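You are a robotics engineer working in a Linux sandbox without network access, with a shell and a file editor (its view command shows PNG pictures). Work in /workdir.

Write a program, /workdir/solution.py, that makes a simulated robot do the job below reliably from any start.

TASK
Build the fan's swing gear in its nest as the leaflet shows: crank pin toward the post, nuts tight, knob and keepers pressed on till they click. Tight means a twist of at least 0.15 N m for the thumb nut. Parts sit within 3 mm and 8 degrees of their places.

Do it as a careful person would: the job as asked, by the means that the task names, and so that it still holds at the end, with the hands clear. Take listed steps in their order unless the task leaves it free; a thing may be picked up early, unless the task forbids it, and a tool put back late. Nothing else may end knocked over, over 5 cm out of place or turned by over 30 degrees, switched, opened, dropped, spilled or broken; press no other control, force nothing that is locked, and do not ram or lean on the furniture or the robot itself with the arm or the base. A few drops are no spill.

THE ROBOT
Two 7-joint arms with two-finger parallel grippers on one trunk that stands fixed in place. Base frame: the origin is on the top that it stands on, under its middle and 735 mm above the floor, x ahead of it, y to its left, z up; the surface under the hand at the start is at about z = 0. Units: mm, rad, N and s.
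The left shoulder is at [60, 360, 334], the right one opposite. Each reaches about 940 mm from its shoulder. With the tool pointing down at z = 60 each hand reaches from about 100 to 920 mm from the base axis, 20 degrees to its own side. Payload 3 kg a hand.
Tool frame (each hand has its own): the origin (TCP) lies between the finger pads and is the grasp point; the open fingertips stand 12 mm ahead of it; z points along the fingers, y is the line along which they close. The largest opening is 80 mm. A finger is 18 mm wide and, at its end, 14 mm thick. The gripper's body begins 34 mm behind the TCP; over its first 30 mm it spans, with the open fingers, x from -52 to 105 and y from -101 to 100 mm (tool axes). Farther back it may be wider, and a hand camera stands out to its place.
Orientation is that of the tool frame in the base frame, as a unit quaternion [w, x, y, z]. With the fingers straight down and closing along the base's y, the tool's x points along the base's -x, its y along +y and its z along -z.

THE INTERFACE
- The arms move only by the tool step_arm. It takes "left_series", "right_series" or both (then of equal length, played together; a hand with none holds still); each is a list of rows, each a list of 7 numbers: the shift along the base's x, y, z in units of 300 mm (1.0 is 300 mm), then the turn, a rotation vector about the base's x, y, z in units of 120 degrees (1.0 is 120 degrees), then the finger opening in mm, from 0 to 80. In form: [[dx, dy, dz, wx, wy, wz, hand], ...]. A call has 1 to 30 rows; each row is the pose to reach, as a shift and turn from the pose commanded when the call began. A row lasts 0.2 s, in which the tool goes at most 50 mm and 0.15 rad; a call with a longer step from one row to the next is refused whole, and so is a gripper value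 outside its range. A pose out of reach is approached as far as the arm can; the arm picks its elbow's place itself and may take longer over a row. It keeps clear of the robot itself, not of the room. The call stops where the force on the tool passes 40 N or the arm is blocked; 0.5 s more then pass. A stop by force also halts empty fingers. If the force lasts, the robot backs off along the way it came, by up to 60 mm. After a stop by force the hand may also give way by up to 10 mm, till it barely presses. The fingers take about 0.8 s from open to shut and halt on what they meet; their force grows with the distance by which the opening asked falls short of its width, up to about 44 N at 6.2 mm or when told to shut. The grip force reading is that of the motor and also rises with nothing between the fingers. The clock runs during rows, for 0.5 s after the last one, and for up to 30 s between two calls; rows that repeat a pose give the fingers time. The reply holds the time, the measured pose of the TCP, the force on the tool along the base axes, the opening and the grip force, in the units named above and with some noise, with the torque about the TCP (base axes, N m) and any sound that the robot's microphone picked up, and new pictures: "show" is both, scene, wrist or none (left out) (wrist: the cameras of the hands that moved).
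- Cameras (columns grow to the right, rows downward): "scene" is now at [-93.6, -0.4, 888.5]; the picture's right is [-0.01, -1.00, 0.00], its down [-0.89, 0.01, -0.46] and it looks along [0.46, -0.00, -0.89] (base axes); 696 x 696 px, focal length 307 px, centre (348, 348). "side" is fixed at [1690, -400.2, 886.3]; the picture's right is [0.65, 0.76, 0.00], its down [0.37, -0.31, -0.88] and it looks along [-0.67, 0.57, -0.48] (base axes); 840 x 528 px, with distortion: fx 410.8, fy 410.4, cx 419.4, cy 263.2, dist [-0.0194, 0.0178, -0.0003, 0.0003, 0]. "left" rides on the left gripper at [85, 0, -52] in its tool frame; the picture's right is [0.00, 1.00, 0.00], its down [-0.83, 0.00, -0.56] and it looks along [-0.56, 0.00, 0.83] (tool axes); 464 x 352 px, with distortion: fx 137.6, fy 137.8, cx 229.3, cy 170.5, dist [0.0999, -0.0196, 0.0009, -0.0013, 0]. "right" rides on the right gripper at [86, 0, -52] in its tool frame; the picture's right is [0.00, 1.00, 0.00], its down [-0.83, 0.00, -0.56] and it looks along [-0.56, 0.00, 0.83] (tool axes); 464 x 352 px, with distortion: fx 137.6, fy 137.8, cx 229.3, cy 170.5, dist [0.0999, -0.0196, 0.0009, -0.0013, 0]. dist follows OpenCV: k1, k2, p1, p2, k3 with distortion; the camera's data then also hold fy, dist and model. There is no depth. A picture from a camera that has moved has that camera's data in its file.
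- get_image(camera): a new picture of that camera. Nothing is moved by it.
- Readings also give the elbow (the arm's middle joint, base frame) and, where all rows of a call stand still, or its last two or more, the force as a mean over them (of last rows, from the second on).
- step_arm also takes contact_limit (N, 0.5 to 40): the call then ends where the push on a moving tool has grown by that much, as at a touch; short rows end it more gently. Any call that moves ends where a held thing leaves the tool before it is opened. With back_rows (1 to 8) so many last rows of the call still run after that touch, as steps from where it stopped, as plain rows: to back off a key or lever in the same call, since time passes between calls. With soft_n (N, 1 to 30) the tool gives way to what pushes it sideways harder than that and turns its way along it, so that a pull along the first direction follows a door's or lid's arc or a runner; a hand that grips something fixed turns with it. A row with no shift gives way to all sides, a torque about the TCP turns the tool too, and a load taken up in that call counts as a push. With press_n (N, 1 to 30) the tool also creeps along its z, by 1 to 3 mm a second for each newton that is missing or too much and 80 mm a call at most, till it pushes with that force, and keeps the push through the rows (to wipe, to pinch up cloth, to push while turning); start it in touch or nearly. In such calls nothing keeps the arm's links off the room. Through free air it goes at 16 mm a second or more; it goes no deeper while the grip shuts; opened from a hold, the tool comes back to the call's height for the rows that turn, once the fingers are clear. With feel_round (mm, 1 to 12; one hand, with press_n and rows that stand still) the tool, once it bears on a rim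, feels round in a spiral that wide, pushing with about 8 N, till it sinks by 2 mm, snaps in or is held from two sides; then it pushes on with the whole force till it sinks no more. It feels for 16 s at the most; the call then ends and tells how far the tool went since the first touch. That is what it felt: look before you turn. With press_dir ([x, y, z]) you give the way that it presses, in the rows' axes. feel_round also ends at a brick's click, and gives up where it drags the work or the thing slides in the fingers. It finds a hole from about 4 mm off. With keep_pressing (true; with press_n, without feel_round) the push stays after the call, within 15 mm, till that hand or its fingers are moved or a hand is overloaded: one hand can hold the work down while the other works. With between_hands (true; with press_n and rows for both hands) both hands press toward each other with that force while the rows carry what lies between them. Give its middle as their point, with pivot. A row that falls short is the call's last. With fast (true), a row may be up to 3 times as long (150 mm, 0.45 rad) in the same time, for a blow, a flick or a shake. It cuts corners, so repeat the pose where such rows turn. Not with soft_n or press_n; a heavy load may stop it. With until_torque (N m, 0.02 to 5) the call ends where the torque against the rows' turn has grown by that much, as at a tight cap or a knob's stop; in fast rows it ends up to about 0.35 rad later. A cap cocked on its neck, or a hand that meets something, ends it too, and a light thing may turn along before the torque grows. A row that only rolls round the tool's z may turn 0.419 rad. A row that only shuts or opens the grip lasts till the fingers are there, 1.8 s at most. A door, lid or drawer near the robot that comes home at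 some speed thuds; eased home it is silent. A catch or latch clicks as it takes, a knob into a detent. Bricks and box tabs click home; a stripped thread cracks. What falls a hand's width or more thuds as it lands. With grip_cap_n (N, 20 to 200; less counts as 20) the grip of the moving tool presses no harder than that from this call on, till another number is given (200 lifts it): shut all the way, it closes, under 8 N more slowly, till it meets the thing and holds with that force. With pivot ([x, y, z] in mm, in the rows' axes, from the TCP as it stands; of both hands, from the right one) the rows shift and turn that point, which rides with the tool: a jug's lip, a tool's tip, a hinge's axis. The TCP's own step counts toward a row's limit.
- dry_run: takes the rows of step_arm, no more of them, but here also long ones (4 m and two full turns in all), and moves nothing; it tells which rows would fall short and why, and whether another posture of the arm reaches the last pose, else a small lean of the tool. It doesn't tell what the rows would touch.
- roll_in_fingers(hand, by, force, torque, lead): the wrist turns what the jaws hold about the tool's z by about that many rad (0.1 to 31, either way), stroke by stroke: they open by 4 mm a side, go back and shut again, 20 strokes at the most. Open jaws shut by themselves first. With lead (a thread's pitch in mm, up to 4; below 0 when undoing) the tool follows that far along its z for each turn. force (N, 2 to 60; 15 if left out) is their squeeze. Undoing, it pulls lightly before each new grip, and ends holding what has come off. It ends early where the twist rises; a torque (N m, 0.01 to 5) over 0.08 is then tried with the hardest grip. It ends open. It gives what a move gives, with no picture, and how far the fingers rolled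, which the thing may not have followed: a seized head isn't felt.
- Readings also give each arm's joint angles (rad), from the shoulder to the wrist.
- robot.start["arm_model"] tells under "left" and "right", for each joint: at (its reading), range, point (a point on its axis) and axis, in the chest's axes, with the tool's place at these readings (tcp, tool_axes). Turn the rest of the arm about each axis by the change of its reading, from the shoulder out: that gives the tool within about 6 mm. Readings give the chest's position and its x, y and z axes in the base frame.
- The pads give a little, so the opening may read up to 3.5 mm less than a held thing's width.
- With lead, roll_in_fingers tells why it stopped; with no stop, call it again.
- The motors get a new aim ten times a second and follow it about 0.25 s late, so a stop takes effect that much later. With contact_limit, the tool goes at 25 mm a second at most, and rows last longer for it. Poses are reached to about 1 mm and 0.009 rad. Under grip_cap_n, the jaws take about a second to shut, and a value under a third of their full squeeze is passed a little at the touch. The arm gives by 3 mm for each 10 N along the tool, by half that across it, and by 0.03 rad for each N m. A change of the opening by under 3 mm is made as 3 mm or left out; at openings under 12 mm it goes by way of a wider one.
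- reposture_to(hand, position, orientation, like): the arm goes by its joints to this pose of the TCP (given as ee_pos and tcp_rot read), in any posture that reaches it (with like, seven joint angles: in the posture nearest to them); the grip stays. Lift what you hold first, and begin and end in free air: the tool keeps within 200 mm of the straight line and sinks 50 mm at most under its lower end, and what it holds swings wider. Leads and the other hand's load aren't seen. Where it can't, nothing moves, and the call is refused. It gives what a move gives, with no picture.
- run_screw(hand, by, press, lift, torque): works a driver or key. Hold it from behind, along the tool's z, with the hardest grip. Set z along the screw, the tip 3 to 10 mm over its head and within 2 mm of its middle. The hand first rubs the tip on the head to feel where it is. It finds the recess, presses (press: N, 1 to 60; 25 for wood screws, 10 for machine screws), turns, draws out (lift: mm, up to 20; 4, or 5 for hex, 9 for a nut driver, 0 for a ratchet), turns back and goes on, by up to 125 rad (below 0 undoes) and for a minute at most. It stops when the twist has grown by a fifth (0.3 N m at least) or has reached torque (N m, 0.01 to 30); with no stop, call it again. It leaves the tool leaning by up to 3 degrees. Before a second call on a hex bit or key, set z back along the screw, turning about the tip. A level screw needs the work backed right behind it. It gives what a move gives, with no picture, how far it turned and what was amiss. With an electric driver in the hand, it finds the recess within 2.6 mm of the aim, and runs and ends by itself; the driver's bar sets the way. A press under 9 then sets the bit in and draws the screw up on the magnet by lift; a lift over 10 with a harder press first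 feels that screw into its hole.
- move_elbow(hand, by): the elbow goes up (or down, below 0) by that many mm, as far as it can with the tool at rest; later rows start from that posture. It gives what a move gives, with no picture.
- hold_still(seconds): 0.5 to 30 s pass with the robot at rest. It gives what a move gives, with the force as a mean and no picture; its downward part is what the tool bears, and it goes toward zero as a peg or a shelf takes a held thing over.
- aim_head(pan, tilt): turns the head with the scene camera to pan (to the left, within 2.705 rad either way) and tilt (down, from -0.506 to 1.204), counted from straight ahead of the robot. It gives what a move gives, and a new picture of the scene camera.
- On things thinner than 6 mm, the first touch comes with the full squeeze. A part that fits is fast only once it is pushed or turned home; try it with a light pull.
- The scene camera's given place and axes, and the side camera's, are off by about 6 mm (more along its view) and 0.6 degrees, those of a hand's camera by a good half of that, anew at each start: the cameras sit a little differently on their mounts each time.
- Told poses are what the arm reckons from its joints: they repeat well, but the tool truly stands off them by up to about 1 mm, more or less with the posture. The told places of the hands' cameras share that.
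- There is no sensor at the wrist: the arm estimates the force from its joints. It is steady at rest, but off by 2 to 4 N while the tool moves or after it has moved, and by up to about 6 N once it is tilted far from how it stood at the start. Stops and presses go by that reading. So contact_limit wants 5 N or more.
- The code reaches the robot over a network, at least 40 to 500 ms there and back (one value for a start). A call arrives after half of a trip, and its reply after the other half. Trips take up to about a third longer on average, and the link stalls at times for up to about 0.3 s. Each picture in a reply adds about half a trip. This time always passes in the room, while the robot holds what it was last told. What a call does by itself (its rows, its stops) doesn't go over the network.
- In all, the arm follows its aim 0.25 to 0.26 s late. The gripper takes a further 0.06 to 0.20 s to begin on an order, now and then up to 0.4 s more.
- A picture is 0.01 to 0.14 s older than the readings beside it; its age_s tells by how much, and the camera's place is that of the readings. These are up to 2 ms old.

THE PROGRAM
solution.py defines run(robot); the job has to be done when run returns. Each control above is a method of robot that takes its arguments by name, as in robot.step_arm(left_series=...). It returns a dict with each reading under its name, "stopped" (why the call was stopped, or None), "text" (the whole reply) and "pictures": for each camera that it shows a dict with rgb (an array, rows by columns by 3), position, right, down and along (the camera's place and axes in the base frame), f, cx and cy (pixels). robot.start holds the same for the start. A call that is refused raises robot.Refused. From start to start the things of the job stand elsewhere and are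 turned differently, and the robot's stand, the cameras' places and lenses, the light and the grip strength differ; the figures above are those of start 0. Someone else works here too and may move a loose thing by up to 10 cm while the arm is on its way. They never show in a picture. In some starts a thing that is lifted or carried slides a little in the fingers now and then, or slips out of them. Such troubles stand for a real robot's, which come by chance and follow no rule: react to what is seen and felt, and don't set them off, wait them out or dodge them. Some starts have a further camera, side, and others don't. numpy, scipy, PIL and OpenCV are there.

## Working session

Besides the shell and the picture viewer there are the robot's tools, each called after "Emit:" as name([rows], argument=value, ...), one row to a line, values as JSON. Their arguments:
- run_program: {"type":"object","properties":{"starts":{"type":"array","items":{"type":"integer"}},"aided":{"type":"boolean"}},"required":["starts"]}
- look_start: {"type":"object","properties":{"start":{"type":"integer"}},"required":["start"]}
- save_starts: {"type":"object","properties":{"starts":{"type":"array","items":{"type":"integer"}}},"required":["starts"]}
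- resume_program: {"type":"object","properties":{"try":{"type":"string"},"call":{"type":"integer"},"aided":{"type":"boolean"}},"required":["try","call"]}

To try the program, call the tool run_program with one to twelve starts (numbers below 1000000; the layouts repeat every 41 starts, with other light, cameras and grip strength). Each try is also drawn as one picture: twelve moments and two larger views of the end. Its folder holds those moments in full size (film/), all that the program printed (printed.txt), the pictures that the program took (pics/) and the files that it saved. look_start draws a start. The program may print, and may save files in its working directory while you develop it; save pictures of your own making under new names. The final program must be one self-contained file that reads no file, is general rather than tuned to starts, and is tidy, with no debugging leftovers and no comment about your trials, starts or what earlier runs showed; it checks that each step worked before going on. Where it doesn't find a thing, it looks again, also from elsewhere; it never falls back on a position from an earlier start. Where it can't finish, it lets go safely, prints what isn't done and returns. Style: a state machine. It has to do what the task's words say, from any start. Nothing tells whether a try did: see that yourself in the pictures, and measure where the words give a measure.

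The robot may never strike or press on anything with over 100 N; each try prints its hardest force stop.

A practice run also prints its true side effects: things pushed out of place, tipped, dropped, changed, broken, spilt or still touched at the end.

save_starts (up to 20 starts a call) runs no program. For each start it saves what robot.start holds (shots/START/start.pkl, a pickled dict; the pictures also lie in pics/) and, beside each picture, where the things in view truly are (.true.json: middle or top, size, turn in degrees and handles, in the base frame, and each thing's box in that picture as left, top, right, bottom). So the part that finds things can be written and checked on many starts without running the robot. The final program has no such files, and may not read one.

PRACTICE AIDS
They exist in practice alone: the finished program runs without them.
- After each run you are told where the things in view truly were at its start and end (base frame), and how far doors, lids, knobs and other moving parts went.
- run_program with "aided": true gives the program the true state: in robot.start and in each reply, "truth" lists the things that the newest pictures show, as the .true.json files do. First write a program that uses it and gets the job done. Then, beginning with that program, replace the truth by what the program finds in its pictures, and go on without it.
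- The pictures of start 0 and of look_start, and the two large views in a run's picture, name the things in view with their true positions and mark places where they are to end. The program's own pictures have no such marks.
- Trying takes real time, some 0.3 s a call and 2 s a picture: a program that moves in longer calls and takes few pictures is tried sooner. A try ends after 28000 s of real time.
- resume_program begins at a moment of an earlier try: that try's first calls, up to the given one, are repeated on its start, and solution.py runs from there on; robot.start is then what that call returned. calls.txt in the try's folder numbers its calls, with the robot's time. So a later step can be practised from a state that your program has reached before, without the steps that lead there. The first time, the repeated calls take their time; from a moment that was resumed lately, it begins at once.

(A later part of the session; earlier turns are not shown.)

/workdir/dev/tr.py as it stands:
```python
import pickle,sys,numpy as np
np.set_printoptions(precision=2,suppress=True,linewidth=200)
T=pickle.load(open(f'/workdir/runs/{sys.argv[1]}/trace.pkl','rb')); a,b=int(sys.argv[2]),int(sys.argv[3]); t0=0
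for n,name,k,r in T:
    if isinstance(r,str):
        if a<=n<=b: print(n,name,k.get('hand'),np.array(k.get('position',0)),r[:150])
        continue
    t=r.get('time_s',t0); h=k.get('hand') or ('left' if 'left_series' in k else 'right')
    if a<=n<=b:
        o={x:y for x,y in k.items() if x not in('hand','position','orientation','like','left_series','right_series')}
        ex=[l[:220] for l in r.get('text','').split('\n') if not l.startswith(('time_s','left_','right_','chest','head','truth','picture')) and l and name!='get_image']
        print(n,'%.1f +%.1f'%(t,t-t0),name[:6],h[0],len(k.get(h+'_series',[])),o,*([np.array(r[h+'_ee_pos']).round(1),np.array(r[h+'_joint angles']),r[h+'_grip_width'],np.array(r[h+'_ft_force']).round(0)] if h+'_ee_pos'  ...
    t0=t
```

```bash
cd /workdir; grep -h "twist\|rolled\|crank\b.*\[\|^  crank" runs/024*/dev.txt | grep -v "^\[\|fit\|inspect\|sighting" | cut -c1-170; echo; grep -n -B8 -A6 "TROUBLE" runs/024_start12/dev.txt | head -40 | cut -c1-220
```

```text
  rolled 20.595 False [ 0.47  0.9  17.81]
  rolled 15.708 False [ 0.57  1.2  16.11]
  rolled 2.81 True [-0.23  1.   16.31]
  twist 0.156 0.012 23.9 28.3 [ 0.57  0.4  15.41] -2.037
  rolled 17.628 False [ 0.68 -0.11 18.94]
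  rolled 15.708 False [ 0.78  0.19 15.54]
  rolled 5.027 True [ 0.68  0.09 15.24]
  twist 0.152 0.034 23.9 40.5 [-0.12 -0.11 14.94] 0.497
  rolled 16.755 False [-0.16  0.44 17.88]
  rolled 15.708 False [-0.26  0.04 15.38]
  rolled 4.52 True [ 0.24  0.54 14.18]
  twist 0.352 -0.005 23.9 40.8 [-0.16  0.94 15.08] 0.531
  crank 0.0 -2.4 [ 0.2  -1.24 -0.05] 0.95 0.81 [(([ 360., -124.,   47.]), -90.0, 0)]
  crank -6.000000000000001 -4.6 [ 0.29 -1.29 -0.05] 0.84 0.74 [(([ 360., -124.,   47.]), -90.0, 0)]
  crank 3.0000000000000004 -0.3 [-0.37 -1.1  -0.05] 0.79 0.85 [(([ 360., -124.,   47.]), -85.0, 0)]
  crank 9.0 6.3 [ 0.37 -1.58 -0.05] 0.83 0.64 [(([ 360., -124.,   47.]), -83.0, 0)]
  crank -3.0000000000000004 -2.7 [ 1.01 -1.5  -0.07] 0.85 0.77 [(([ 360., -124.,   47.]), -89.0, 0)]
  rolled 20.595 False [-0.38  0.39 17.69]
  rolled 15.708 False [-0.48 -0.21 16.79]
  rolled 2.339 True [-0.58 -0.61 15.59]
  twist 0.365 -0.14 23.9 41.0 [ 0.02 -0.01 14.59] -0.911
  rolled 20.595 False [-0.55  0.81 16.74]
  rolled 15.708 False [-0.55 -0.09 15.54]
  rolled 2.304 True [-0.75  0.11 14.94]
  twist 0.046 0.123 23.5 24.0 [ 0.55 -0.29 15.34] -2.082
  twist 0.048 0.116 24.0 24.1 [-0.05 -0.19 15.44] -2.084
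  twist 0.013 0.144 24.0 24.0 [ 0.35 -0.29 15.24] -2.091
  twist 0.191 0.017 24.3 23.9 [ 0.45 -0.29 15.24] -2.066
  twist 0.168 0.034 24.3 23.6 [ 0.25 -0.19 15.24] -2.087
  rolled 20.769 False [ 0.38 -0.08 18.27]
  rolled 15.708 False [ 1.08  0.42 16.27]
  rolled 3.142 True [ 0.98  0.62 15.07]
  twist 0.012 0.071 23.5 23.5 [ 0.48  0.12 15.27] -1.932
  twist 0.085 0.001 23.5 23.6 [ 0.48  0.22 15.27] -2.039
  twist -0.017 0.116 23.8 24.0 [ 0.78  0.12 15.47] -2.087
  twist 0.019 -0.048 23.8 24.2 [ 0.38  0.32 15.47] -2.079
  twist 0.095 0.011 23.5 24.4 [ 0.38  0.32 15.27] -2.093
  twist 0.114 -0.036 23.5 23.8 [ 0.48  0.02 15.17] -2.087
  rolled 0.035 True [ 0.28  0.42 18.07]
  rolled 0.035 True [ 0.08 -0.18 21.57]
  rolled 3.421 True [ 0.68 -0.88 20.77]
  rolled 4.433 True [ 0.58  0.22 22.07]
  twist 0.137 -0.085 24.0 24.2 [ 0.28  0.02 20.07] -2.007
  twist 0.206 -0.06 23.8 24.3 [ 0.18 -0.48 19.97] -2.072
  crank -6.000000000000001 -4.9 [-0.76  0.85  0.01] 0.74 0.97 [(([310.,  26.,  47.]), -94.0, 0)]
  crank 0.0 1.0 [-1.08  1.06  0.01] 0.75 0.84 [(([309.,  26.,  47.]), -89.0, 0)]
  crank 3.0000000000000004 3.1 [-0.91  0.89  0.  ] 0.7 0.79 [(([309.,  26.,  47.]), -89.0, 0)]
  crank 3.0000000000000004 0.2 [-0.39  0.57 -0.02] 0.71 0.93 [(([310.,  26.,  47.]), -89.0, 0)]

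221-[388] t=887 cpu=69 pic=88 step 9 thumb nut: choose
222-  plan 3.67 True right [ 213.48 -277.94   27.12] yaw -137 lean 0 -> [319.01 -49.92  75.12] yaw 0 lean 0
223-[388] t=887 cpu=71 pic=88 step 9 thumb nut: approach
224-  near [-1.51 -0.9   0.04] [0. 0. 0.] 0.82 [ 211.97 -278.85   18.66] [(([ 213., -278.,   19.]), -20.0, 0), (([401., -50.,  66.]), 141.0, 0)]
225-[395] t=906 cpu=71 pic=89 step 9 thumb nut: grip
226-  width 23.9 [-2.  -1.5  0.4] [0.23 0.15 0.34]
227-  in hand TRUE [(([ 2.06,  0.36, -0.51]), (-20.0, 0))]
228-[398] t=909 cpu=71 pic=90 step 9 thumb nut: carry
229:  TROUBLE 9 the right arm did not get through: out of reach
230-[399] t=911 cpu=71 pic=90 step 9 thumb nut: recover
231:  TROUBLE 9 the right arm did not get through: out of reach
232-[400] t=912 cpu=71 pic=90 step 9 thumb nut: recover
233:  TROUBLE 9 the right arm did not get through: out of reach
234-[401] t=913 cpu=71 pic=90 step 9 thumb nut: recover
235:  TROUBLE 9 the right arm did not get through: out of reach
236-[402] t=914 cpu=71 pic=90 step 9 thumb nut: recover
237:  TROUBLE 9 the right arm did not get through: out of reach
238-[403] t=914 cpu=71 pic=90 step 9 thumb nut: recover
239:  TROUBLE 9 the right arm did not get through: out of reach
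240-[404] t=915 cpu=71 pic=90 step 9 thumb nut: recover
241:  TROUBLE 9 the right arm did not get through: out of reach
242-[405] t=916 cpu=71 pic=90 step 9 thumb nut: recover
243:  TROUBLE 9 the right arm did not get through: out of reach
244-[406] t=917 cpu=71 pic=90 step 9 thumb nut: recover
245:  TROUBLE 9 the right arm did not get through: out of reach
246:  TROUBLE gave up
247-Not done: thumb nut, link, pull knob, keeper, keeper
```

```bash
cd /workdir && sed -n '/step 8 thumb nut: choose/,$p' runs/024_start6/dev.txt | cut -c1-200 | head -90
```

```text
[392] t=820 cpu=93 pic=98 step 8 thumb nut: choose
  plan 0.99 True left [ 153.51 -147.3    27.43] yaw -58 lean 0 -> [350.86 100.3   75.43] yaw -0 lean 0
[392] t=820 cpu=98 pic=98 step 8 thumb nut: approach
  near [ 1.02 -0.93  0.09] [0. 0. 0.] 0.09 [ 154.53 -148.22   19.02] [(([ 221., -216.,   19.]), 102.0, 0), (([  -3., -190.,    7.]), -35.0, 0)]
  TROUBLE 8 the thumb nut is not where it was
[395] t=834 cpu=98 pic=99 step 8 thumb nut: recover
[397] t=838 cpu=98 pic=99 step 8 thumb nut: survey
  sighting thumb nut [ 221.6  -218.63   17.43] 0.59
  inspect thumb nut [ 221.6  -218.63   17.43] 0.6
  inspect thumb nut [ 220.13 -217.16   17.43] 0.57
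  fit thumb nut [ 220.   -215.74   20.74] [0. 0. 1.] 120 [1.56 0.86 0.55] [(([ 221., -216.,   19.]), 102.0, 0), (([  -3., -190.,    7.]), -35.0, 0)]
[409] t=856 cpu=100 pic=102 step 8 thumb nut: choose
  plan 1.02 True left [ 220.   -215.74   27.43] yaw -0 lean 0 -> [350.86 100.3   75.43] yaw -0 lean 0
[409] t=856 cpu=104 pic=102 step 8 thumb nut: approach
  near [ 0.91 -0.17 -0.03] [0. 0. 0.] 0.62 [ 220.9  -215.91   18.9 ] [(([ 221., -216.,   19.]), 102.0, 0), (([  -3., -190.,    7.]), -35.0, 0)]
[415] t=876 cpu=104 pic=103 step 8 thumb nut: grip
  width 23.4 [-0.5 -0.4  1. ] [ 0.2   0.21 -0.  ]
  in hand TRUE [(([0.11, 0.89, 0.07]), (102.0, 0))]
[418] t=880 cpu=104 pic=104 step 8 thumb nut: carry
[421] t=886 cpu=104 pic=104 step 8 thumb nut: align
  in hand TRUE [(([ 0.65,  0.62, -0.01]), (103.0, 0))]
  case [-0.31 -0.44  0.18] 0.51 error [ -0.11  -0.54 -20.87] [-0.01  0.06 -0.03]
  in hand TRUE [(([0.75, 0.36, 0.39]), (103.0, 0))]
  case [-0.4  -0.09  0.34] 0.54 error [ -0.31   0.56 -17.12] [-0.03  0.06 -0.03]
  in hand TRUE [(([0.26, 0.67, 0.1 ]), (103.0, 0))]
  case [-0.18 -0.11  0.08] 0.56 error [  0.41  -0.22 -17.1 ] [-0.01  0.08 -0.08]
[427] t=891 cpu=105 pic=107 step 8 thumb nut: insert
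  short by 5.5 [ 0.52 -0.62] [ 0.9 -0.6 -0.4]
[428] t=894 cpu=105 pic=107 step 8 thumb nut: screw
  rolled 20.595 False [-0.38  0.39 17.69]
  rolled 15.708 False [-0.48 -0.21 16.79]
  rolled 2.339 True [-0.58 -0.61 15.59]
[434] t=1049 cpu=105 pic=107 step 8 thumb nut: tighten
  twist 0.365 -0.14 23.9 41.0 [ 0.02 -0.01 14.59] -0.911
[459] t=1091 cpu=105 pic=107 step 8 thumb nut: verify
  near seat [-0.45 -0.26  0.68] [-1.37  0.1   0.  ] 0.68 TRUE [(([ 0.32, -0.11, -1.01]), (49.0, 0)), (([-353.68, -290.11,  -60.01]), (-35.0, 0))]
[467] t=1107 cpu=106 pic=109 step 8 thumb nut: next_step
[467] t=1107 cpu=106 pic=109 step 9 thumb nut: choose
  plan 3.54 False right [  -2.96 -188.2    15.23] yaw 59 lean 15 -> [220.74   1.69  27.55] yaw 30 lean 15
[467] t=1107 cpu=115 pic=109 step 9 thumb nut: approach
  near [1.58 0.57 0.05] [0. 0. 0.] 0.73 [  -2.19 -188.95    6.98] [(([351., 100.,  66.]), 49.0, 0), (([  -3., -190.,    7.]), -35.0, 0)]
[474] t=1139 cpu=116 pic=110 step 9 thumb nut: grip
  TROUBLE 9 the fingers met something on the way down
[475] t=1140 cpu=116 pic=110 step 9 thumb nut: recover
[477] t=1143 cpu=116 pic=110 step 9 thumb nut: survey
  sighting thumb nut [  -3.08 -191.29   17.43] 0.62
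  TROUBLE 9 the right arm did not get through: out of reach
[482] t=1155 cpu=118 pic=111 step 9 thumb nut: recover
[483] t=1156 cpu=118 pic=111 step 9 thumb nut: survey
  sighting thumb nut [  -3.77 -190.69   17.43] 0.62
  inspect thumb nut [  -3.77 -190.69    5.43] 0.64
  inspect thumb nut [  -3.77 -190.69    5.43] 0.64
  fit thumb nut [  -2.82 -189.29    6.24] [0. 0. 1.] 0 [1.69 0.82 0.71] [(([351., 100.,  66.]), 49.0, 0), (([  -3., -190.,    7.]), -35.0, 0)]
[499] t=1201 cpu=128 pic=114 step 9 thumb nut: choose
  plan 4.81 False right [  -2.05 -187.94   15.23] yaw 60 lean 15 -> [ 350.05 -148.91   27.55] yaw 30 lean 15
[499] t=1201 cpu=136 pic=114 step 9 thumb nut: approach
  near [ 0.32  0.26 -0.  ] [0. 0. 0.] 0.68 [  -2.5  -189.03    6.93] [(([351., 100.,  66.]), 49.0, 0), (([  -3., -190.,    7.]), -35.0, 0)]
[505] t=1225 cpu=136 pic=115 step 9 thumb nut: grip
  TROUBLE 9 the fingers met something on the way down
[506] t=1226 cpu=136 pic=115 step 9 thumb nut: recover
[508] t=1229 cpu=136 pic=115 step 9 thumb nut: survey
  sighting thumb nut [  -4.11 -190.83   17.43] 0.62
  inspect thumb nut [  -4.11 -190.83    5.43] 0.64
  inspect thumb nut [  -4.11 -190.83    5.43] 0.64
  fit thumb nut [  -2.81 -189.23    6.2 ] [0. 0. 1.] 0 [1.69 0.82 0.68] [(([351., 100.,  66.]), 49.0, 0), (([  -3., -190.,    7.]), -35.0, 0)]
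[522] t=1264 cpu=142 pic=118 step 9 thumb nut: choose
  plan 6.3 False right [  -2.03 -187.89   15.23] yaw 60 lean 15 -> [ 350.05 -148.91   27.55] yaw 30 lean 15
[522] t=1264 cpu=150 pic=118 step 9 thumb nut: approach
  near [0.61 0.17 0.02] [0. 0. 0.] 0.75 [  -2.2  -189.06    6.95] [(([351., 100.,  66.]), 49.0, 0), (([  -3., -190.,    7.]), -35.0, 0)]
[528] t=1288 cpu=151 pic=119 step 9 thumb nut: grip
  TROUBLE 9 the fingers met something on the way down
[529] t=1289 cpu=151 pic=119 step 9 thumb nut: recover
[531] t=1292 cpu=151 pic=119 step 9 thumb nut: survey
  sighting thumb nut [  -2.76 -191.39   17.43] 0.61
  inspect thumb nut [  -4.24 -189.92    5.43] 0.63
  inspect thumb nut [  -4.24 -189.92    5.43] 0.63
  fit thumb nut [  -2.75 -189.14    6.41] [0. 0. 1.] 0 [1.73 0.85 0.69] [(([351., 100.,  66.]), 49.0, 0), (([  -3., -190.,    7.]), -35.0, 0)]
[547] t=1338 cpu=159 pic=122 step 9 thumb nut: choose
  plan 7.8 False right [  -1.98 -187.79   15.23] yaw 60 lean 15 -> [ 350.05 -148.91   27.55] yaw 30 lean 15
[547] t=1338 cpu=167 pic=122 step 9 thumb nut: approach
  near [0.42 0.31 0.06] [0. 0. 0.] 0.78 [  -2.33 -188.83    6.99] [(([351., 100.,  66.]), 49.0, 0), (([  -3., -190.,    7.]), -35.0, 0)]
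[553] t=1362 cpu=168 pic=123 step 9 thumb nut: grip
  TROUBLE 9 the fingers met something on the way down
[554] t=1363 cpu=168 pic=123 step 9 thumb nut: recover
[556] t=1366 cpu=168 pic=123 step 9 thumb nut: survey
  sighting thumb nut [  -4.21 -190.83   17.43] 0.62
  inspect thumb nut [  -4.21 -190.83    5.43] 0.64
  inspect thumb nut [  -4.21 -190.83    5.43] 0.63
  fit thumb nut [  -2.81 -189.33    6.44] [0. 0. 1.] -63 [1.7  0.83 0.74] [(([351., 100.,  66.]), 49.0, 0), (([  -3., -190.,    7.]), -35.0, 0)]
[571] t=1400 cpu=173 pic=126 step 9 thumb nut: choose
```

```bash
cd /workdir && cat > /tmp/m.py <<'E'
import pickle,sys,numpy as np
np.set_printoptions(precision=2,suppress=True,linewidth=250)
for run in sys.argv[1:]:
    T=[t for t in pickle.load(open(f'/workdir/runs/{run}/trace.pkl','rb')) if not isinstance(t[3],str) and 'left_moment' in t[3]]
    CK=sorted(pickle.load(open(f'/workdir/runs/{run}/ck.pkl','rb')))
    print(run,'max grip',max(r['left_finger_force'] for *_,r in T),max(r['right_finger_force'] for *_,r in T))
    # idle arm's noise
    z=np.array([r['right_moment'] for n,_,k,r in T[:400] if 'left_series' in k]); print(' idle arm diff sd',np.diff(z,axis=0).std(0)/1.41, z[20:40,2])
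    line=[];w0=None
    for n,name,k,r in T:
        st=[c for c in CK if c[0]<n][-1]
        if st[2]!='tighten': continue
        h='left' if 'left_series' in k else 'right'; w=r[h+'_grip_width']>30
        if w!=w0 and line: print('  ','free' if w0 else 'grip',*line); line=[]
        w0=w; line.append('%.2f'%r[h+'_moment'][2])
    print('  ',*line)
E
python3 /tmp/m.py 024_start9 024_start15 | cut -c1-200
```

```text
024_start9 max grip 24.8 24.6
 idle arm diff sd [0.02 0.02 0.02] [0.06 0.07 0.06 0.06 0.05 0.04 0.05 0.04 0.04 0.06 0.06 0.07 0.07 0.08 0.07 0.07 0.07 0.07 0.07 0.06]
   free 0.05 0.04 0.09 0.13 0.18 0.11 0.15 0.11 0.16 0.13 0.11 0.06
   grip 0.12 0.01 0.14 0.30 0.24 0.33 0.26 0.23 0.21 0.12 0.04 -0.03 -0.01
   free 0.07 0.02 0.21 0.19 0.19 0.16 0.23 0.21 0.15 0.03 -0.02 -0.02 0.04
   grip 0.08 0.08 0.27 0.23 0.20 0.22 0.16 0.15 0.16 0.16 0.19 0.11 0.06
   free -0.06 0.15 0.03 0.06 0.11 0.07 0.09 0.23 0.20 0.20 0.19 0.13 0.16
   grip 0.14 0.22 0.15 0.34 0.25 0.09 0.20 0.15 0.08 0.10 0.18 0.12 0.06
   free 0.07 0.08 -0.07 -0.12 -0.07 0.08 0.05 0.07 0.05 -0.01 0.00 0.01 0.11
   grip 0.01 0.22 0.25 0.24 0.32 0.29 0.25 0.16 0.12 0.13 0.17 0.21 0.19
   free 0.08 -0.03 0.02 0.01 -0.06 0.02 0.02 0.01 0.03 0.11 0.07 0.09 0.04
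   grip -0.04 0.23 -0.05 0.16 0.24 0.20 0.28 0.18 0.26 0.24 0.17 0.20 0.09
   free 0.05 0.10 0.16 0.19 0.10 0.11 0.06 0.03 0.10 0.06 0.10 -0.03 -0.01
   grip 0.02 0.05 0.15 0.16 0.13 0.13 0.02 0.04 0.05 0.11 0.09 0.02 0.08
   free 0.11 0.11 0.01 -0.06 -0.02 -0.01 0.03 -0.01 0.04 0.04 -0.02 0.04 -0.02
   grip 0.08 0.10 -0.07 -0.01 0.01 0.02 0.01 -0.02 0.00 0.08 0.21 0.30 0.26
   free 0.02 0.00 0.08 0.11 0.17 0.17 0.14 0.20 0.16 0.07 0.03 0.03 0.08
   grip 0.18 0.15 0.12 0.00 -0.04 0.02 0.05 0.05 0.17 0.14 0.12 0.19 0.29
   free 0.03 0.09 -0.04 0.00 -0.06 0.06 0.02 -0.03 -0.17 -0.05 -0.04 -0.08 -0.13
   grip -0.28 -0.07 0.06 -0.04 -0.11 -0.10 -0.10 -0.20 -0.28 0.03 0.10 0.19 0.22
   free -0.04 0.01 0.03 -0.03 0.09 0.05 0.05 0.02 0.01 0.03 0.02 -0.09 -0.04
   grip -0.07 0.15 0.07 0.02 0.06 -0.01 -0.10 0.00 -0.03 0.26 0.26 0.36 0.24
   free 0.00 -0.07 -0.05 -0.17 -0.06 -0.06 -0.03 -0.11 0.00 -0.05 -0.02 0.03 0.11
   grip 0.10 -0.11 0.09 0.02 -0.01 -0.06 -0.11 0.05 -0.05 0.02 0.24 0.45 0.23
   free 0.04 0.08 -0.08 -0.17 -0.08 0.04 -0.01 -0.01 -0.07 -0.11 -0.19 -0.12 -0.13
   grip -0.12 0.05 -0.11 -0.02 0.19 0.11 0.03 0.04 0.05 0.02 0.05 0.01 0.04
   free -0.07 -0.04 -0.01 -0.01 -0.02 -0.08 -0.02 0.01 0.02 -0.03 -0.14 -0.17 -0.16
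   grip -0.34 0.09 0.32 0.27 0.25 0.19 0.22 0.14 0.08 0.07 0.08 0.07 0.09
   0.04
024_start15 max grip 42.1 41.6
 idle arm diff sd [0.03 0.02 0.02] [-0.02 -0.02 -0.03 -0.03 -0.03 -0.03 -0.04 -0.04 -0.02 -0.03 -0.02 -0.03 -0.03 -0.05  0.03  0.04  0.03  0.03  0.03  0.02]
   free 0.00 0.03 0.03 0.04 0.04 0.03 -0.04 -0.01 -0.03 0.08 0.09 0.11
   grip 0.12 0.10 0.25 0.38 0.31 0.27 0.13 0.24 0.25 0.20 0.05 -0.02 0.05
   free -0.09 -0.07 -0.08 -0.08 -0.11 -0.03 -0.05 -0.06 0.02 0.05 0.04 0.07 0.10
   grip 0.14 0.26 0.09 0.29 0.42 0.42 0.27 0.27 0.44 0.41 0.36 0.40 0.19
   0.04
```

```bash
cd /workdir && cat > /tmp/m2.py <<'E'
import pickle,sys,numpy as np,glob
np.set_printoptions(precision=2,suppress=True,linewidth=250)
for f in sorted(glob.glob('/workdir/runs/024*/trace.pkl')):
    T=[t for t in pickle.load(open(f,'rb')) if not isinstance(t[3],str) and 'left_moment' in t[3]]; d=[]
    for a,(n,name,k,r) in zip(T,T[1:]):
        for h in('left','right'):
            s=k.get(h+'_series')
            if s and len(s)==1 and not np.any(s[0][:6]) and r[h+'_ee_pos'][2]<60: d.append(r[h+'_moment'][2]-a[3][h+'_moment'][2])
    print(f,len(d),np.std(d).round(3),np.array(d)[:30])
E
python3 /tmp/m2.py; python3 dev/tr.py 024_start12 394 401 | cut -c1-330;  python3 dev/tr.py 024_start6 468 483 | cut -c1-400; grep -n -B12 -A3 TROUBLE runs/024_start15/dev.txt | cut -c1-250;  grep -n -B3 -A12 "no grip" runs/024_start9/dev.txt | cut -c1-250
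```

```text
/workdir/runs/024_start12/trace.pkl 14 0.02 [ 0.    0.05  0.    0.   -0.02  0.    0.   -0.01  0.01  0.   -0.03 -0.04  0.    0.01]
/workdir/runs/024_start15/trace.pkl 24 0.028 [ 0.06  0.    0.03  0.   -0.01  0.01  0.    0.   -0.02  0.   -0.04  0.01  0.05  0.   -0.01 -0.03 -0.09  0.   -0.01  0.    0.01 -0.01  0.01 -0.02]
/workdir/runs/024_start6/trace.pkl 20 0.016 [ 0.   -0.01 -0.01  0.   -0.01  0.    0.    0.    0.    0.06  0.01 -0.01 -0.01 -0.01  0.   -0.01 -0.03 -0.01 -0.01  0.  ]
/workdir/runs/024_start9/trace.pkl 25 0.035 [ 0.   -0.09 -0.01  0.    0.    0.   -0.07  0.01  0.    0.   -0.07  0.06  0.    0.    0.04  0.    0.05  0.   -0.01  0.    0.01 -0.07 -0.03  0.   -0.01]
394 904.3 +0.0 get_im r 0 {'camera': 'right'}
395 905.6 +1.3 step_a r 1 {} [ 212.5 -278.8   44.4] [ 0.34  0.17 -0.19  2.94 -2.4  -0.05 -1.33] 36.0 [-1. -2.  0.] right joints allow a turn about the tool's z of: [1.047, -0.349]
396 907.3 +1.7 step_a r 5 {'contact_limit': 10} [ 212.2 -278.7   27.5] [ 0.13  0.25  0.04  2.91 -2.5   0.02 -1.22] 36.0 [-2. -1.  0.] right joints allow a turn about the tool's z of: [1.047, -0.349]
397 908.6 +1.3 step_a r 1 {} [ 212.2 -278.7   27.5] [ 0.13  0.25  0.04  2.91 -2.5   0.02 -1.22] 23.9 [-2. -2.  0.] right joints allow a turn about the tool's z of: [1.047, -0.349]
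398 908.6 +0.0 get_im r 0 {'camera': 'right'}
399 910.9 +2.3 step_a r 4 {} [ 211.4 -278.5   81.9] [ 1.34  0.07 -0.97  2.89 -2.88 -0.22 -0.63] 23.9 [-0. -2. -1.] right hand out of reach, approached as far as the arm can: row 3 (row 3: joint 5 at its end (1 is at the shoulder); short by 11.0 mm and 0.0 rad) right joints allow a turn about the tool's z of: [0.175, -0.524]
400 911.8 +0.9 step_a r 2 {} [ 211.6 -278.8   82.9] [ 1.39  0.07 -1.02  2.89 -2.88 -0.23 -0.63] 23.9 [-1. -1. -0.] right hand out of reach, approached as far as the arm can: row 1 (row 1: the arm would meet the robot's body; short by 16.0 mm and 0.0 rad) right joints allow a turn about the tool's z of: [0.0, -0.524]
401 912.7 +0.9 step_a r 2 {} [ 211.7 -278.8   82.9] [ 1.39  0.07 -1.02  2.89 -2.88 -0.23 -0.63] 23.9 [-0. -2. -0.] right hand out of reach, approached as far as the arm can: row 1 (row 1: the arm would meet the robot's body; short by 16.0 mm and 0.0 rad) right joints allow a turn about the tool's z of: [0.0, -0.524]
468 1121.3 +14.5 repost l 0 {} [346.1 271.4 804.1] [ 0.27 -0.55  0.01  1.4   0.02  1.9  -0.01] 80.0 [ 3. -2.  1.]
469 1126.0 +4.7 repost r 0 {} [477.8 -13.4 336.5] [ 1.15  0.28 -0.05  2.3  -1.8   1.85 -2.05] 80.0 [ 0.  2. -6.]
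470 1130.2 +4.2 repost r 0 {} [ 122.7 -109.7  186.1] [ 1.06 -0.24 -0.02  2.77 -2.71 -0.48 -1.54] 80.0 [ 2.  2. -1.]
471 1133.0 +2.8 repost r 0 {} [  -2.6 -188.   114.8] [ 1.74  0.11 -0.12  2.76 -2.81 -0.52 -2.86] 80.0 [-1.  1.  2.]
472 1137.3 +4.3 step_a r 7 {'contact_limit': 14} [  -3.2 -188.4   34. ] [ 1.55  0.4   0.    2.71 -2.65 -0.29 -3.1 ] 35.7 [-2. -0.  1.] right joints allow a turn about the tool's z of: [0.175, 0.0]
473 1137.3 +0.0 get_im r 0 {'camera': 'right'}
474 1139.0 +1.7 step_a r 1 {} [  -0.8 -187.7   34.1] [ 1.54  0.4  -0.    2.71 -2.66 -0.29 -3.11] 35.7 [-3.  0.  0.] right joints allow a turn about the tool's z of: [0.175, 0.0]
475 1140.4 +1.4 step_a r 5 {'contact_limit': 10} [  -0.9 -187.8   31.2] [ 1.54  0.41  0.    2.71 -2.66 -0.28 -3.11] 35.7 [-2.  1.  1.] right hand out of reach, approached as far as the arm can: row 2 (row 2: the arm would meet the robot's body; short by 6.0 mm and 0.0 rad) right joints allow a turn about the tool's z of: [0.175, 0.0]
476 1141.7 +1.3 step_a r 1 {} [  -1.  -187.8   31.2] [ 1.54  0.41  0.    2.71 -2.66 -0.28 -3.11] 43.7 [-2.  1.  1.] right joints allow a turn about the tool's z of: [0.175, 0.0]
477 1143.3 +1.6 step_a r 4 {} [  -0.9 -187.8  113.7] [ 1.79  0.11 -0.19  2.76 -2.8  -0.52 -2.88] 43.7 [-2. -1. -1.] right joints allow a turn about the tool's z of: [5.236, -0.698]
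478 1147.8 +4.5 repost r 0 {} [  20.  -188.8  117.2] [ 0.15 -0.15  1.39  2.86 -2.67 -0.47 -3.1 ] 43.7 [-2.  2.  1.]
479 1149.5 +1.7 step_a r 2 {} [  20.  -188.8  117.3] [ 0.15 -0.15  1.39  2.86 -2.67 -0.47 -3.1 ] 79.6 [-2.  2.  1.] right joints allow a turn about the tool's z of: [0.698, -0.698]
480 1149.5 +0.0 get_im r 0 {'camera': 'right'}
480 reposture_to right [-127.91 -301.29  134.76] refused it found no way there; nothing moved
481 1153.6 +4.1 repost r 0 {} [ -66.2 -229.4  121.9] [ 0.42  0.01  1.5   2.85 -2.72 -0.46 -3.1 ] 79.6 [ 0.  0. -2.]
481 reposture_to right [-127.91 -301.29  134.76] refused it found no way there; nothing moved
482 1155.2 +1.6 step_a r 4 {} [ -90.9 -257.7  126.7] [ 0.44  0.09  1.62  2.86 -2.73 -0.46 -3.12] 79.6 [-1.  2. -1.] right hand out of reach, approached as far as the arm can: row 2 (row 2: the arm would meet the robot's body; short by 9.0 mm and 0.035 rad) right joints allow a turn about the tool's z of: [0.0, 0.0]
483 1156.3 +1.1 step_a r 1 {} [ -90.8 -257.6  127.4] [ 0.43  0.09  1.64  2.85 -2.74 -0.46 -3.11] 79.6 [-2.  1. -2.] right joints allow a turn about the tool's z of: [0.0, 0.0]
345-[603] t=1431 cpu=107 pic=125 step 12 keeper: verify
346-  near seat [ 0.35 -0.58 -0.07] [-0.2   0.58 -0.  ] 0.57 TRUE [(([1.27, 0.39, 0.63]), (33.0, 0))]
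347-[611] t=1444 cpu=108 pic=127 step 12 keeper: next_step
348-[611] t=1444 cpu=108 pic=127 step 13 keeper: choose
349-  plan 5.01 True right [ 367.42 -530.12   20.39] yaw 90 lean -30 -> [ 361.71 -191.29   86.87] yaw 120 lean -30
350-[611] t=1444 cpu=109 pic=127 step 13 keeper: approach
351-  near [-0.05 -3.01 -0.44] [0. 0. 0.] 0.66 [ 367.38 -529.63    7.88] [(([ 367., -526.,    6.]), 2.0, 0), (([ 361., -131.,   75.]), 33.0, 0)]
352-[615] t=1454 cpu=109 pic=128 step 13 keeper: grip
353-  width 11.2 [0.4 1.5 1.9] [0.23 0.13 0.35]
354-  in hand TRUE [(([-2.71, -0.63,  3.84]), (2.0, 0))]
355-[618] t=1457 cpu=109 pic=129 step 13 keeper: carry
356-   SOUND 620 ['stopped (right hand): the held thing left the tool; the commanded pose is now the measured one']
357:  TROUBLE 13 the right arm was stopped: stopped (right hand): the held thing left the tool; the commanded pose is now the measured one
358-[620] t=1461 cpu=109 pic=129 step 13 keeper: recover
359-[622] t=1463 cpu=109 pic=129 step 13 keeper: survey
360-  sighting keeper [ 419.29 -352.4    16.51] 0.65
242-  near seat [-0.32 -0.2   0.79] [-0.25  2.33  0.  ] 0.68 TRUE [(([-0.95, -0.2 , -0.76]), (-32.0, 0)), (([-120.95, -434.2 ,  -54.76]), (-177.0, 90))]
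243-[528] t=1051 cpu=89 pic=95 step 8 thumb nut: next_step
244-[528] t=1051 cpu=89 pic=95 step 9 thumb nut: choose
245:  TROUBLE 9 no grip on the thumb nut
246-[528] t=1051 cpu=94 pic=95 step 9 thumb nut: recover
247-[529] t=1058 cpu=94 pic=95 step 9 thumb nut: survey
248-  sighting thumb nut [ 237.34 -382.58   17.16] 0.56
249-  inspect thumb nut [ 234.4  -382.58    5.16] 0.52
250-  inspect thumb nut [ 231.45 -385.52    5.16] 0.48
251-  fit thumb nut [ 232.2  -382.79   13.18] [ 0.06 -0.99 -0.08] -154 [1.15 0.81 0.56] [(([351.,  50.,  66.]), -32.0, 0), (([ 231., -384.,   12.]), -177.0, 90)]
252-[540] t=1080 cpu=98 pic=98 step 9 thumb nut: choose
253-  plan 17.55 False left [ 236.65 -383.63   26.42] yaw -176 lean -18 -> [ 350.86 -199.81   38.76] yaw -30 lean -0
254-[540] t=1080 cpu=104 pic=98 step 9 thumb nut: approach
255-  near [0.45 0.02 0.09] [-0.   -0.   -1.93] 0.52 [ 232.43 -382.78   13.26] [(([351.,  50.,  66.]), -32.0, 0), (([ 231., -384.,   12.]), -177.0, 90)]
256-[545] t=1095 cpu=104 pic=99 step 9 thumb nut: grip
257-  width 12.7 [ 1.9 -0.7 -0.8] [ 0.45  0.07 -0.51]
```

```bash
cd /workdir && wc -l src/*.py dev/*.py && cat mk.sh && cat src/10_base.py src/20_kin.py
```

```text
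   128 src/10_base.py
   114 src/20_kin.py
   187 src/30_shapes.py
   104 src/35_parts.py
   270 src/40_arm.py
   233 src/50_vision.py
   184 src/60_cell.py
   176 src/70_find.py
    95 src/75_scout.py
   152 src/80_plan.py
   399 src/90_job.py
    39 dev/base0.py
    18 dev/cell0.py
    13 dev/col0.py
    25 dev/geo.py
    95 dev/harness.py
    38 dev/kin0.py
    41 dev/load.py
     4 dev/run_full.py
    15 dev/run_log.py
    48 dev/shapefit.py
    32 dev/simple.py
    13 dev/tr.py
    12 dev/view.py
  2435 total
#!/bin/bash
# builds the practice solution: sources + harness + the run() given on stdin
cd /workdir; cat src/*.py dev/harness.py > solution.py; cat >> solution.py; python3 -c "import ast;ast.parse(open('solution.py').read())"
from collections import Counter, defaultdict, namedtuple
from contextlib import suppress
from functools import cached_property, lru_cache, partial
from itertools import product

import cv2
import numpy as np
from scipy import ndimage
from scipy.spatial.transform import Rotation

HANDS = ('left', 'right')
OTHER = {'left': 'right', 'right': 'left'}
UP = np.array([0.0, 0.0, 1.0])
DOWN = np.diag([-1.0, 1.0, -1.0])


class Trouble(Exception):
    """A step did not work; the state machine decides what to do about it."""


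class NoView(Trouble):
    """No camera can be brought to see a place."""


# ---------------------------------------------------------------- geometry

def vec(*values):
    return np.array(values, float)


def unit(v):
    return v / np.maximum(np.linalg.norm(v, axis=-1, keepdims=True), 1e-9)


def rad(degrees):
    return np.radians(degrees)


def wrap(angle):
    return (angle + np.pi) % (2 * np.pi) - np.pi


def turn_about(angle, i, j):
    matrix = np.zeros(np.shape(angle) + (3, 3)) + np.eye(3)
    matrix[..., i, i] = matrix[..., j, j] = np.cos(angle)
    matrix[..., j, i] = np.sin(angle)
    matrix[..., i, j] = -np.sin(angle)
    return matrix


def rot_y(angle):
    return turn_about(angle, 2, 0)


def rot_z(angle):
    return turn_about(angle, 0, 1)


def rot_vec(v):
    return Rotation.from_rotvec(v).as_matrix()


def rot_log(matrix):
    return Rotation.from_matrix(matrix).as_rotvec()


class Pose:
    """A rigid placement: pose @ pose composes, pose(points) maps points."""

    def __init__(self, p=(0, 0, 0), R=np.eye(3)):
        self.p, self.R = np.array(p, float), np.array(R, float)

    def __matmul__(self, other):
        return Pose(self(other.p), self.R @ other.R)

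    def __call__(self, points):
        return np.asarray(points, float) @ self.R.T + self.p

    def inv(self):
        return Pose(-self.p @ self.R, self.R.T)

    def shifted(self, by):
        return Pose(self.p + by, self.R)

    def raised(self, by):
        return self.shifted(UP * by)

    def turned(self, R, about):
        return Pose(about + R @ (self.p - about), R @ self.R)

    @property
    def axis(self):
        return self.R[:, 2]

    @property
    def yaw(self):
        return float(np.arctan2(self.R[1, 0], self.R[0, 0]))


def tool_pose(p, yaw, lean=0.0):
    """Fingers down at p. At yaw 0 the camera looks ahead; a positive lean lifts the camera."""
    return Pose(p, rot_z(yaw) @ rot_y(lean) @ DOWN)


def tool_yaw(tool):
    return float(np.arctan2(-tool.R[0, 1], tool.R[1, 1]))


def angle_between(a, b):
    return float(np.arccos(np.clip(a @ b, -1, 1)))


def best_of(results):
    """The cheapest of some (cost, result) pairs, of which any may be None."""
    return min(filter(None, results), key=lambda pair: pair[0], default=None)


def cheapest(options, extra_cost, slack=0.3, patience=120):
    """Branch and bound over (cost, option) pairs. extra_cost(option) gives (more cost, result) or None."""
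    best_cost, best, left = np.inf, None, np.inf
    for cost, option in sorted(options, key=lambda pair: pair[0]):
        left -= 1
        if cost + slack >= best_cost or left < 0:
            break
        found = extra_cost(option)
        if found is not None and cost + found[0] < best_cost:
            best_cost, best, left = cost + found[0], found[1], patience
    return None if best is None else (best_cost, best)


# ---------------------------------------------------------------- the arms' kinematics
# Joint angles are those of the readings. The left arm is the right one's mirror image.

MIRROR = {'right': vec(1, 1, 1), 'left': vec(1, -1, 1)}
SHOULDER = vec(60, -360, 334)
JOINT_LOW = vec(-2.862, -1.728, -2.862, 0.105, -2.862, -0.576, -3.648)
JOINT_HIGH = vec(2.862, 1.728, 2.862, 3.037, 2.862, 3.124, 2.077)
UPPER_ARM, FOREARM, ELBOW_OFFSET, WRIST_OFFSET, HAND_LENGTH = 316.0, 384.0, 82.5, 88.0, 207.0

# Capsules round the links: frame, one end, other end, radius, number of spheres that stand for it.
TRUNK_LINKS = [('base', (-70, 0, -274), (-10, 0, -274), 62, 2), ('base', (0, 0, -334), (0, 0, -50), 60, 7),
               ('shoulder', (0, -62, 0), (0, 62, 0), 58, 4), ('upper', (0, 0, 96), (0, 0, 246), 60, 4)]
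ELBOW_LINKS = [('elbow', (0, -58, 0), (0, 58, 0), 55, 3), ('forearm', (0, 0, -310), (0, 0, -210), 57, 3)]
WRIST_LINKS = [('forearm', (0, 80, -200), (0, 80, -20), 32, 6), ('forearm', (0, -10, 0), (0, 70, 0), 48, 3),
               ('tool', (0, 0, -252), (0, 0, -140), 44, 4)]
HAND_LINKS = [('tool', (0, -73, -62), (0, 73, -62), 36, 6), ('tool', (78, 0, -69), (78, 0, -69), 33, 1),
              ('tool', (-12, 0, -85), (-12, 0, -59), 46, 2), ('tool', (0, -28, 8), (0, 28, 8), 12, 4)]
LINKS = TRUNK_LINKS + ELBOW_LINKS + WRIST_LINKS + HAND_LINKS
RADII = np.concatenate([[link[3]] * link[4] for link in LINKS]).astype(float)
ELBOW_FROM, WRIST_FROM, HAND_FROM = np.cumsum(
    [sum(link[4] for link in group) for group in (TRUNK_LINKS, ELBOW_LINKS, WRIST_LINKS)])


def link_frames(q):
    """Origin and axes of each link of the right arm, for one or many postures."""
    q = np.asarray(q, float)
    shoulder = rot_z(q[..., 0]) @ rot_y(q[..., 1])
    upper = shoulder @ rot_z(q[..., 2])
    elbow = upper @ rot_y(q[..., 3])
    forearm = elbow @ rot_z(q[..., 4])
    wrist = forearm @ rot_y(q[..., 5])
    at_elbow = SHOULDER + upper @ vec(ELBOW_OFFSET, 0, UPPER_ARM)
    at_wrist = at_elbow + elbow @ vec(-ELBOW_OFFSET, 0, FOREARM)
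    at_shoulder = SHOULDER + 0 * at_elbow
    return {'base': (at_shoulder, np.eye(3) + 0 * upper), 'shoulder': (at_shoulder, shoulder),
            'upper': (at_shoulder, upper), 'elbow': (at_elbow, elbow), 'forearm': (at_wrist, forearm),
            'tool': (at_wrist + wrist @ vec(-WRIST_OFFSET, 0, HAND_LENGTH), wrist @ rot_z(q[..., 6]))}


def forward(hand, q):
    """Position and axes of the tool."""
    p, R = link_frames(q)['tool']
    return p * MIRROR[hand], R * np.outer(MIRROR[hand], MIRROR[hand])


def arm_spheres(hand, q):
    frames = link_frames(q)
    centres = [frames[frame][0][..., None, :] + np.linspace(a, b, n) @ np.swapaxes(frames[frame][1], -1, -2)
               for frame, a, b, _, n in LINKS]
    return np.concatenate(centres, -2) * MIRROR[hand]


def postures(hand, tool, step=0.04):
    """All postures that reach a tool pose, in closed form, sampled along the last joint."""
    p, R = tool.p * MIRROR[hand], tool.R * np.outer(MIRROR[hand], MIRROR[hand])
    q7 = np.arange(JOINT_LOW[6], JOINT_HIGH[6], step)
    wrist = R @ rot_z(-q7)
    line = p - HAND_LENGTH * R[:, 2] + WRIST_OFFSET * wrist[:, :, 0] - SHOULDER
    span, line = np.linalg.norm(line, axis=1), unit(line)
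    upper, fore = np.hypot(ELBOW_OFFSET, UPPER_ARM), np.hypot(ELBOW_OFFSET, FOREARM)
    upper_bend, fore_bend = np.arctan2(ELBOW_OFFSET, UPPER_ARM), np.arctan2(ELBOW_OFFSET, FOREARM)
    across, along = (line * wrist[:, :, 0]).sum(1), line @ R[:, 2]
    found = []
    with np.errstate(invalid='ignore'):
        q4 = np.pi + upper_bend + fore_bend - np.arccos((upper ** 2 + fore ** 2 - span ** 2) / (2 * upper * fore))
        off_line = np.arccos((fore ** 2 + span ** 2 - upper ** 2) / (2 * fore * span)) + fore_bend
        for wrist_side in (1, -1):
            q6 = -np.arctan2(across, along) - wrist_side * np.arccos(np.cos(off_line) / np.hypot(across, along))
            forearm = wrist @ rot_y(-q6)
            z = forearm[:, :, 2]
            x = -unit(line - z * (line * z).sum(1)[:, None])
            y = np.cross(z, x)
            q5 = np.arctan2((forearm[:, :, 0] * y).sum(1), (forearm[:, :, 0] * x).sum(1))
            arm = np.stack([x, y, z], -1) @ rot_y(-q4)
            for side in (1, -1):
                q1 = np.arctan2(side * arm[:, 1, 2], side * arm[:, 0, 2])
                q3 = np.arctan2(side * arm[:, 2, 1], -side * arm[:, 2, 0])
                found.append(np.stack([q1, side * np.arccos(arm[:, 2, 2]), q3, q4, q5, wrap(q6), q7], 1))
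        found = np.vstack(found)
        return found[((found > JOINT_LOW) & (found < JOINT_HIGH)).all(1)]


def jacobian(hand, q):
    """Tool twist per joint, with 300 mm counted as one radian."""
    p, R = forward(hand, q + np.vstack([np.zeros(7), 1e-4 * np.eye(7)]))
    return np.hstack([(p[1:] - p[0]) / 300, rot_log(R[1:] @ R[0].T)]).T / 1e-4


def follow(hand, q, goal):
    """The postures along a straight tool move made with the least joint motion, or None."""
    path = [np.array(q, float)]
    for _ in range(80):
        p, R = forward(hand, path[-1])
        twist = np.r_[(goal.p - p) / 300, rot_log(goal.R @ R.T)]
        size = np.linalg.norm(twist)
        if size < 2e-3:
        J = jacobian(hand, path[-1])
        step = J.T @ np.linalg.solve(J @ J.T + 1e-5 * np.eye(6), twist * min(1, 0.08 / size))
        if np.abs(step).max() > 0.6:
            break
        path.append(path[-1] + step)
    return None


def joint_margin(q):
    return np.minimum(q - JOINT_LOW, JOINT_HIGH - q).min(-1)


def sphere_gap(a, radii_a, b, radii_b):
    distance = np.linalg.norm(a[..., :, None, :] - b[..., None, :, :], axis=-1)
    return (distance - radii_a[:, None] - radii_b).min((-1, -2))
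```

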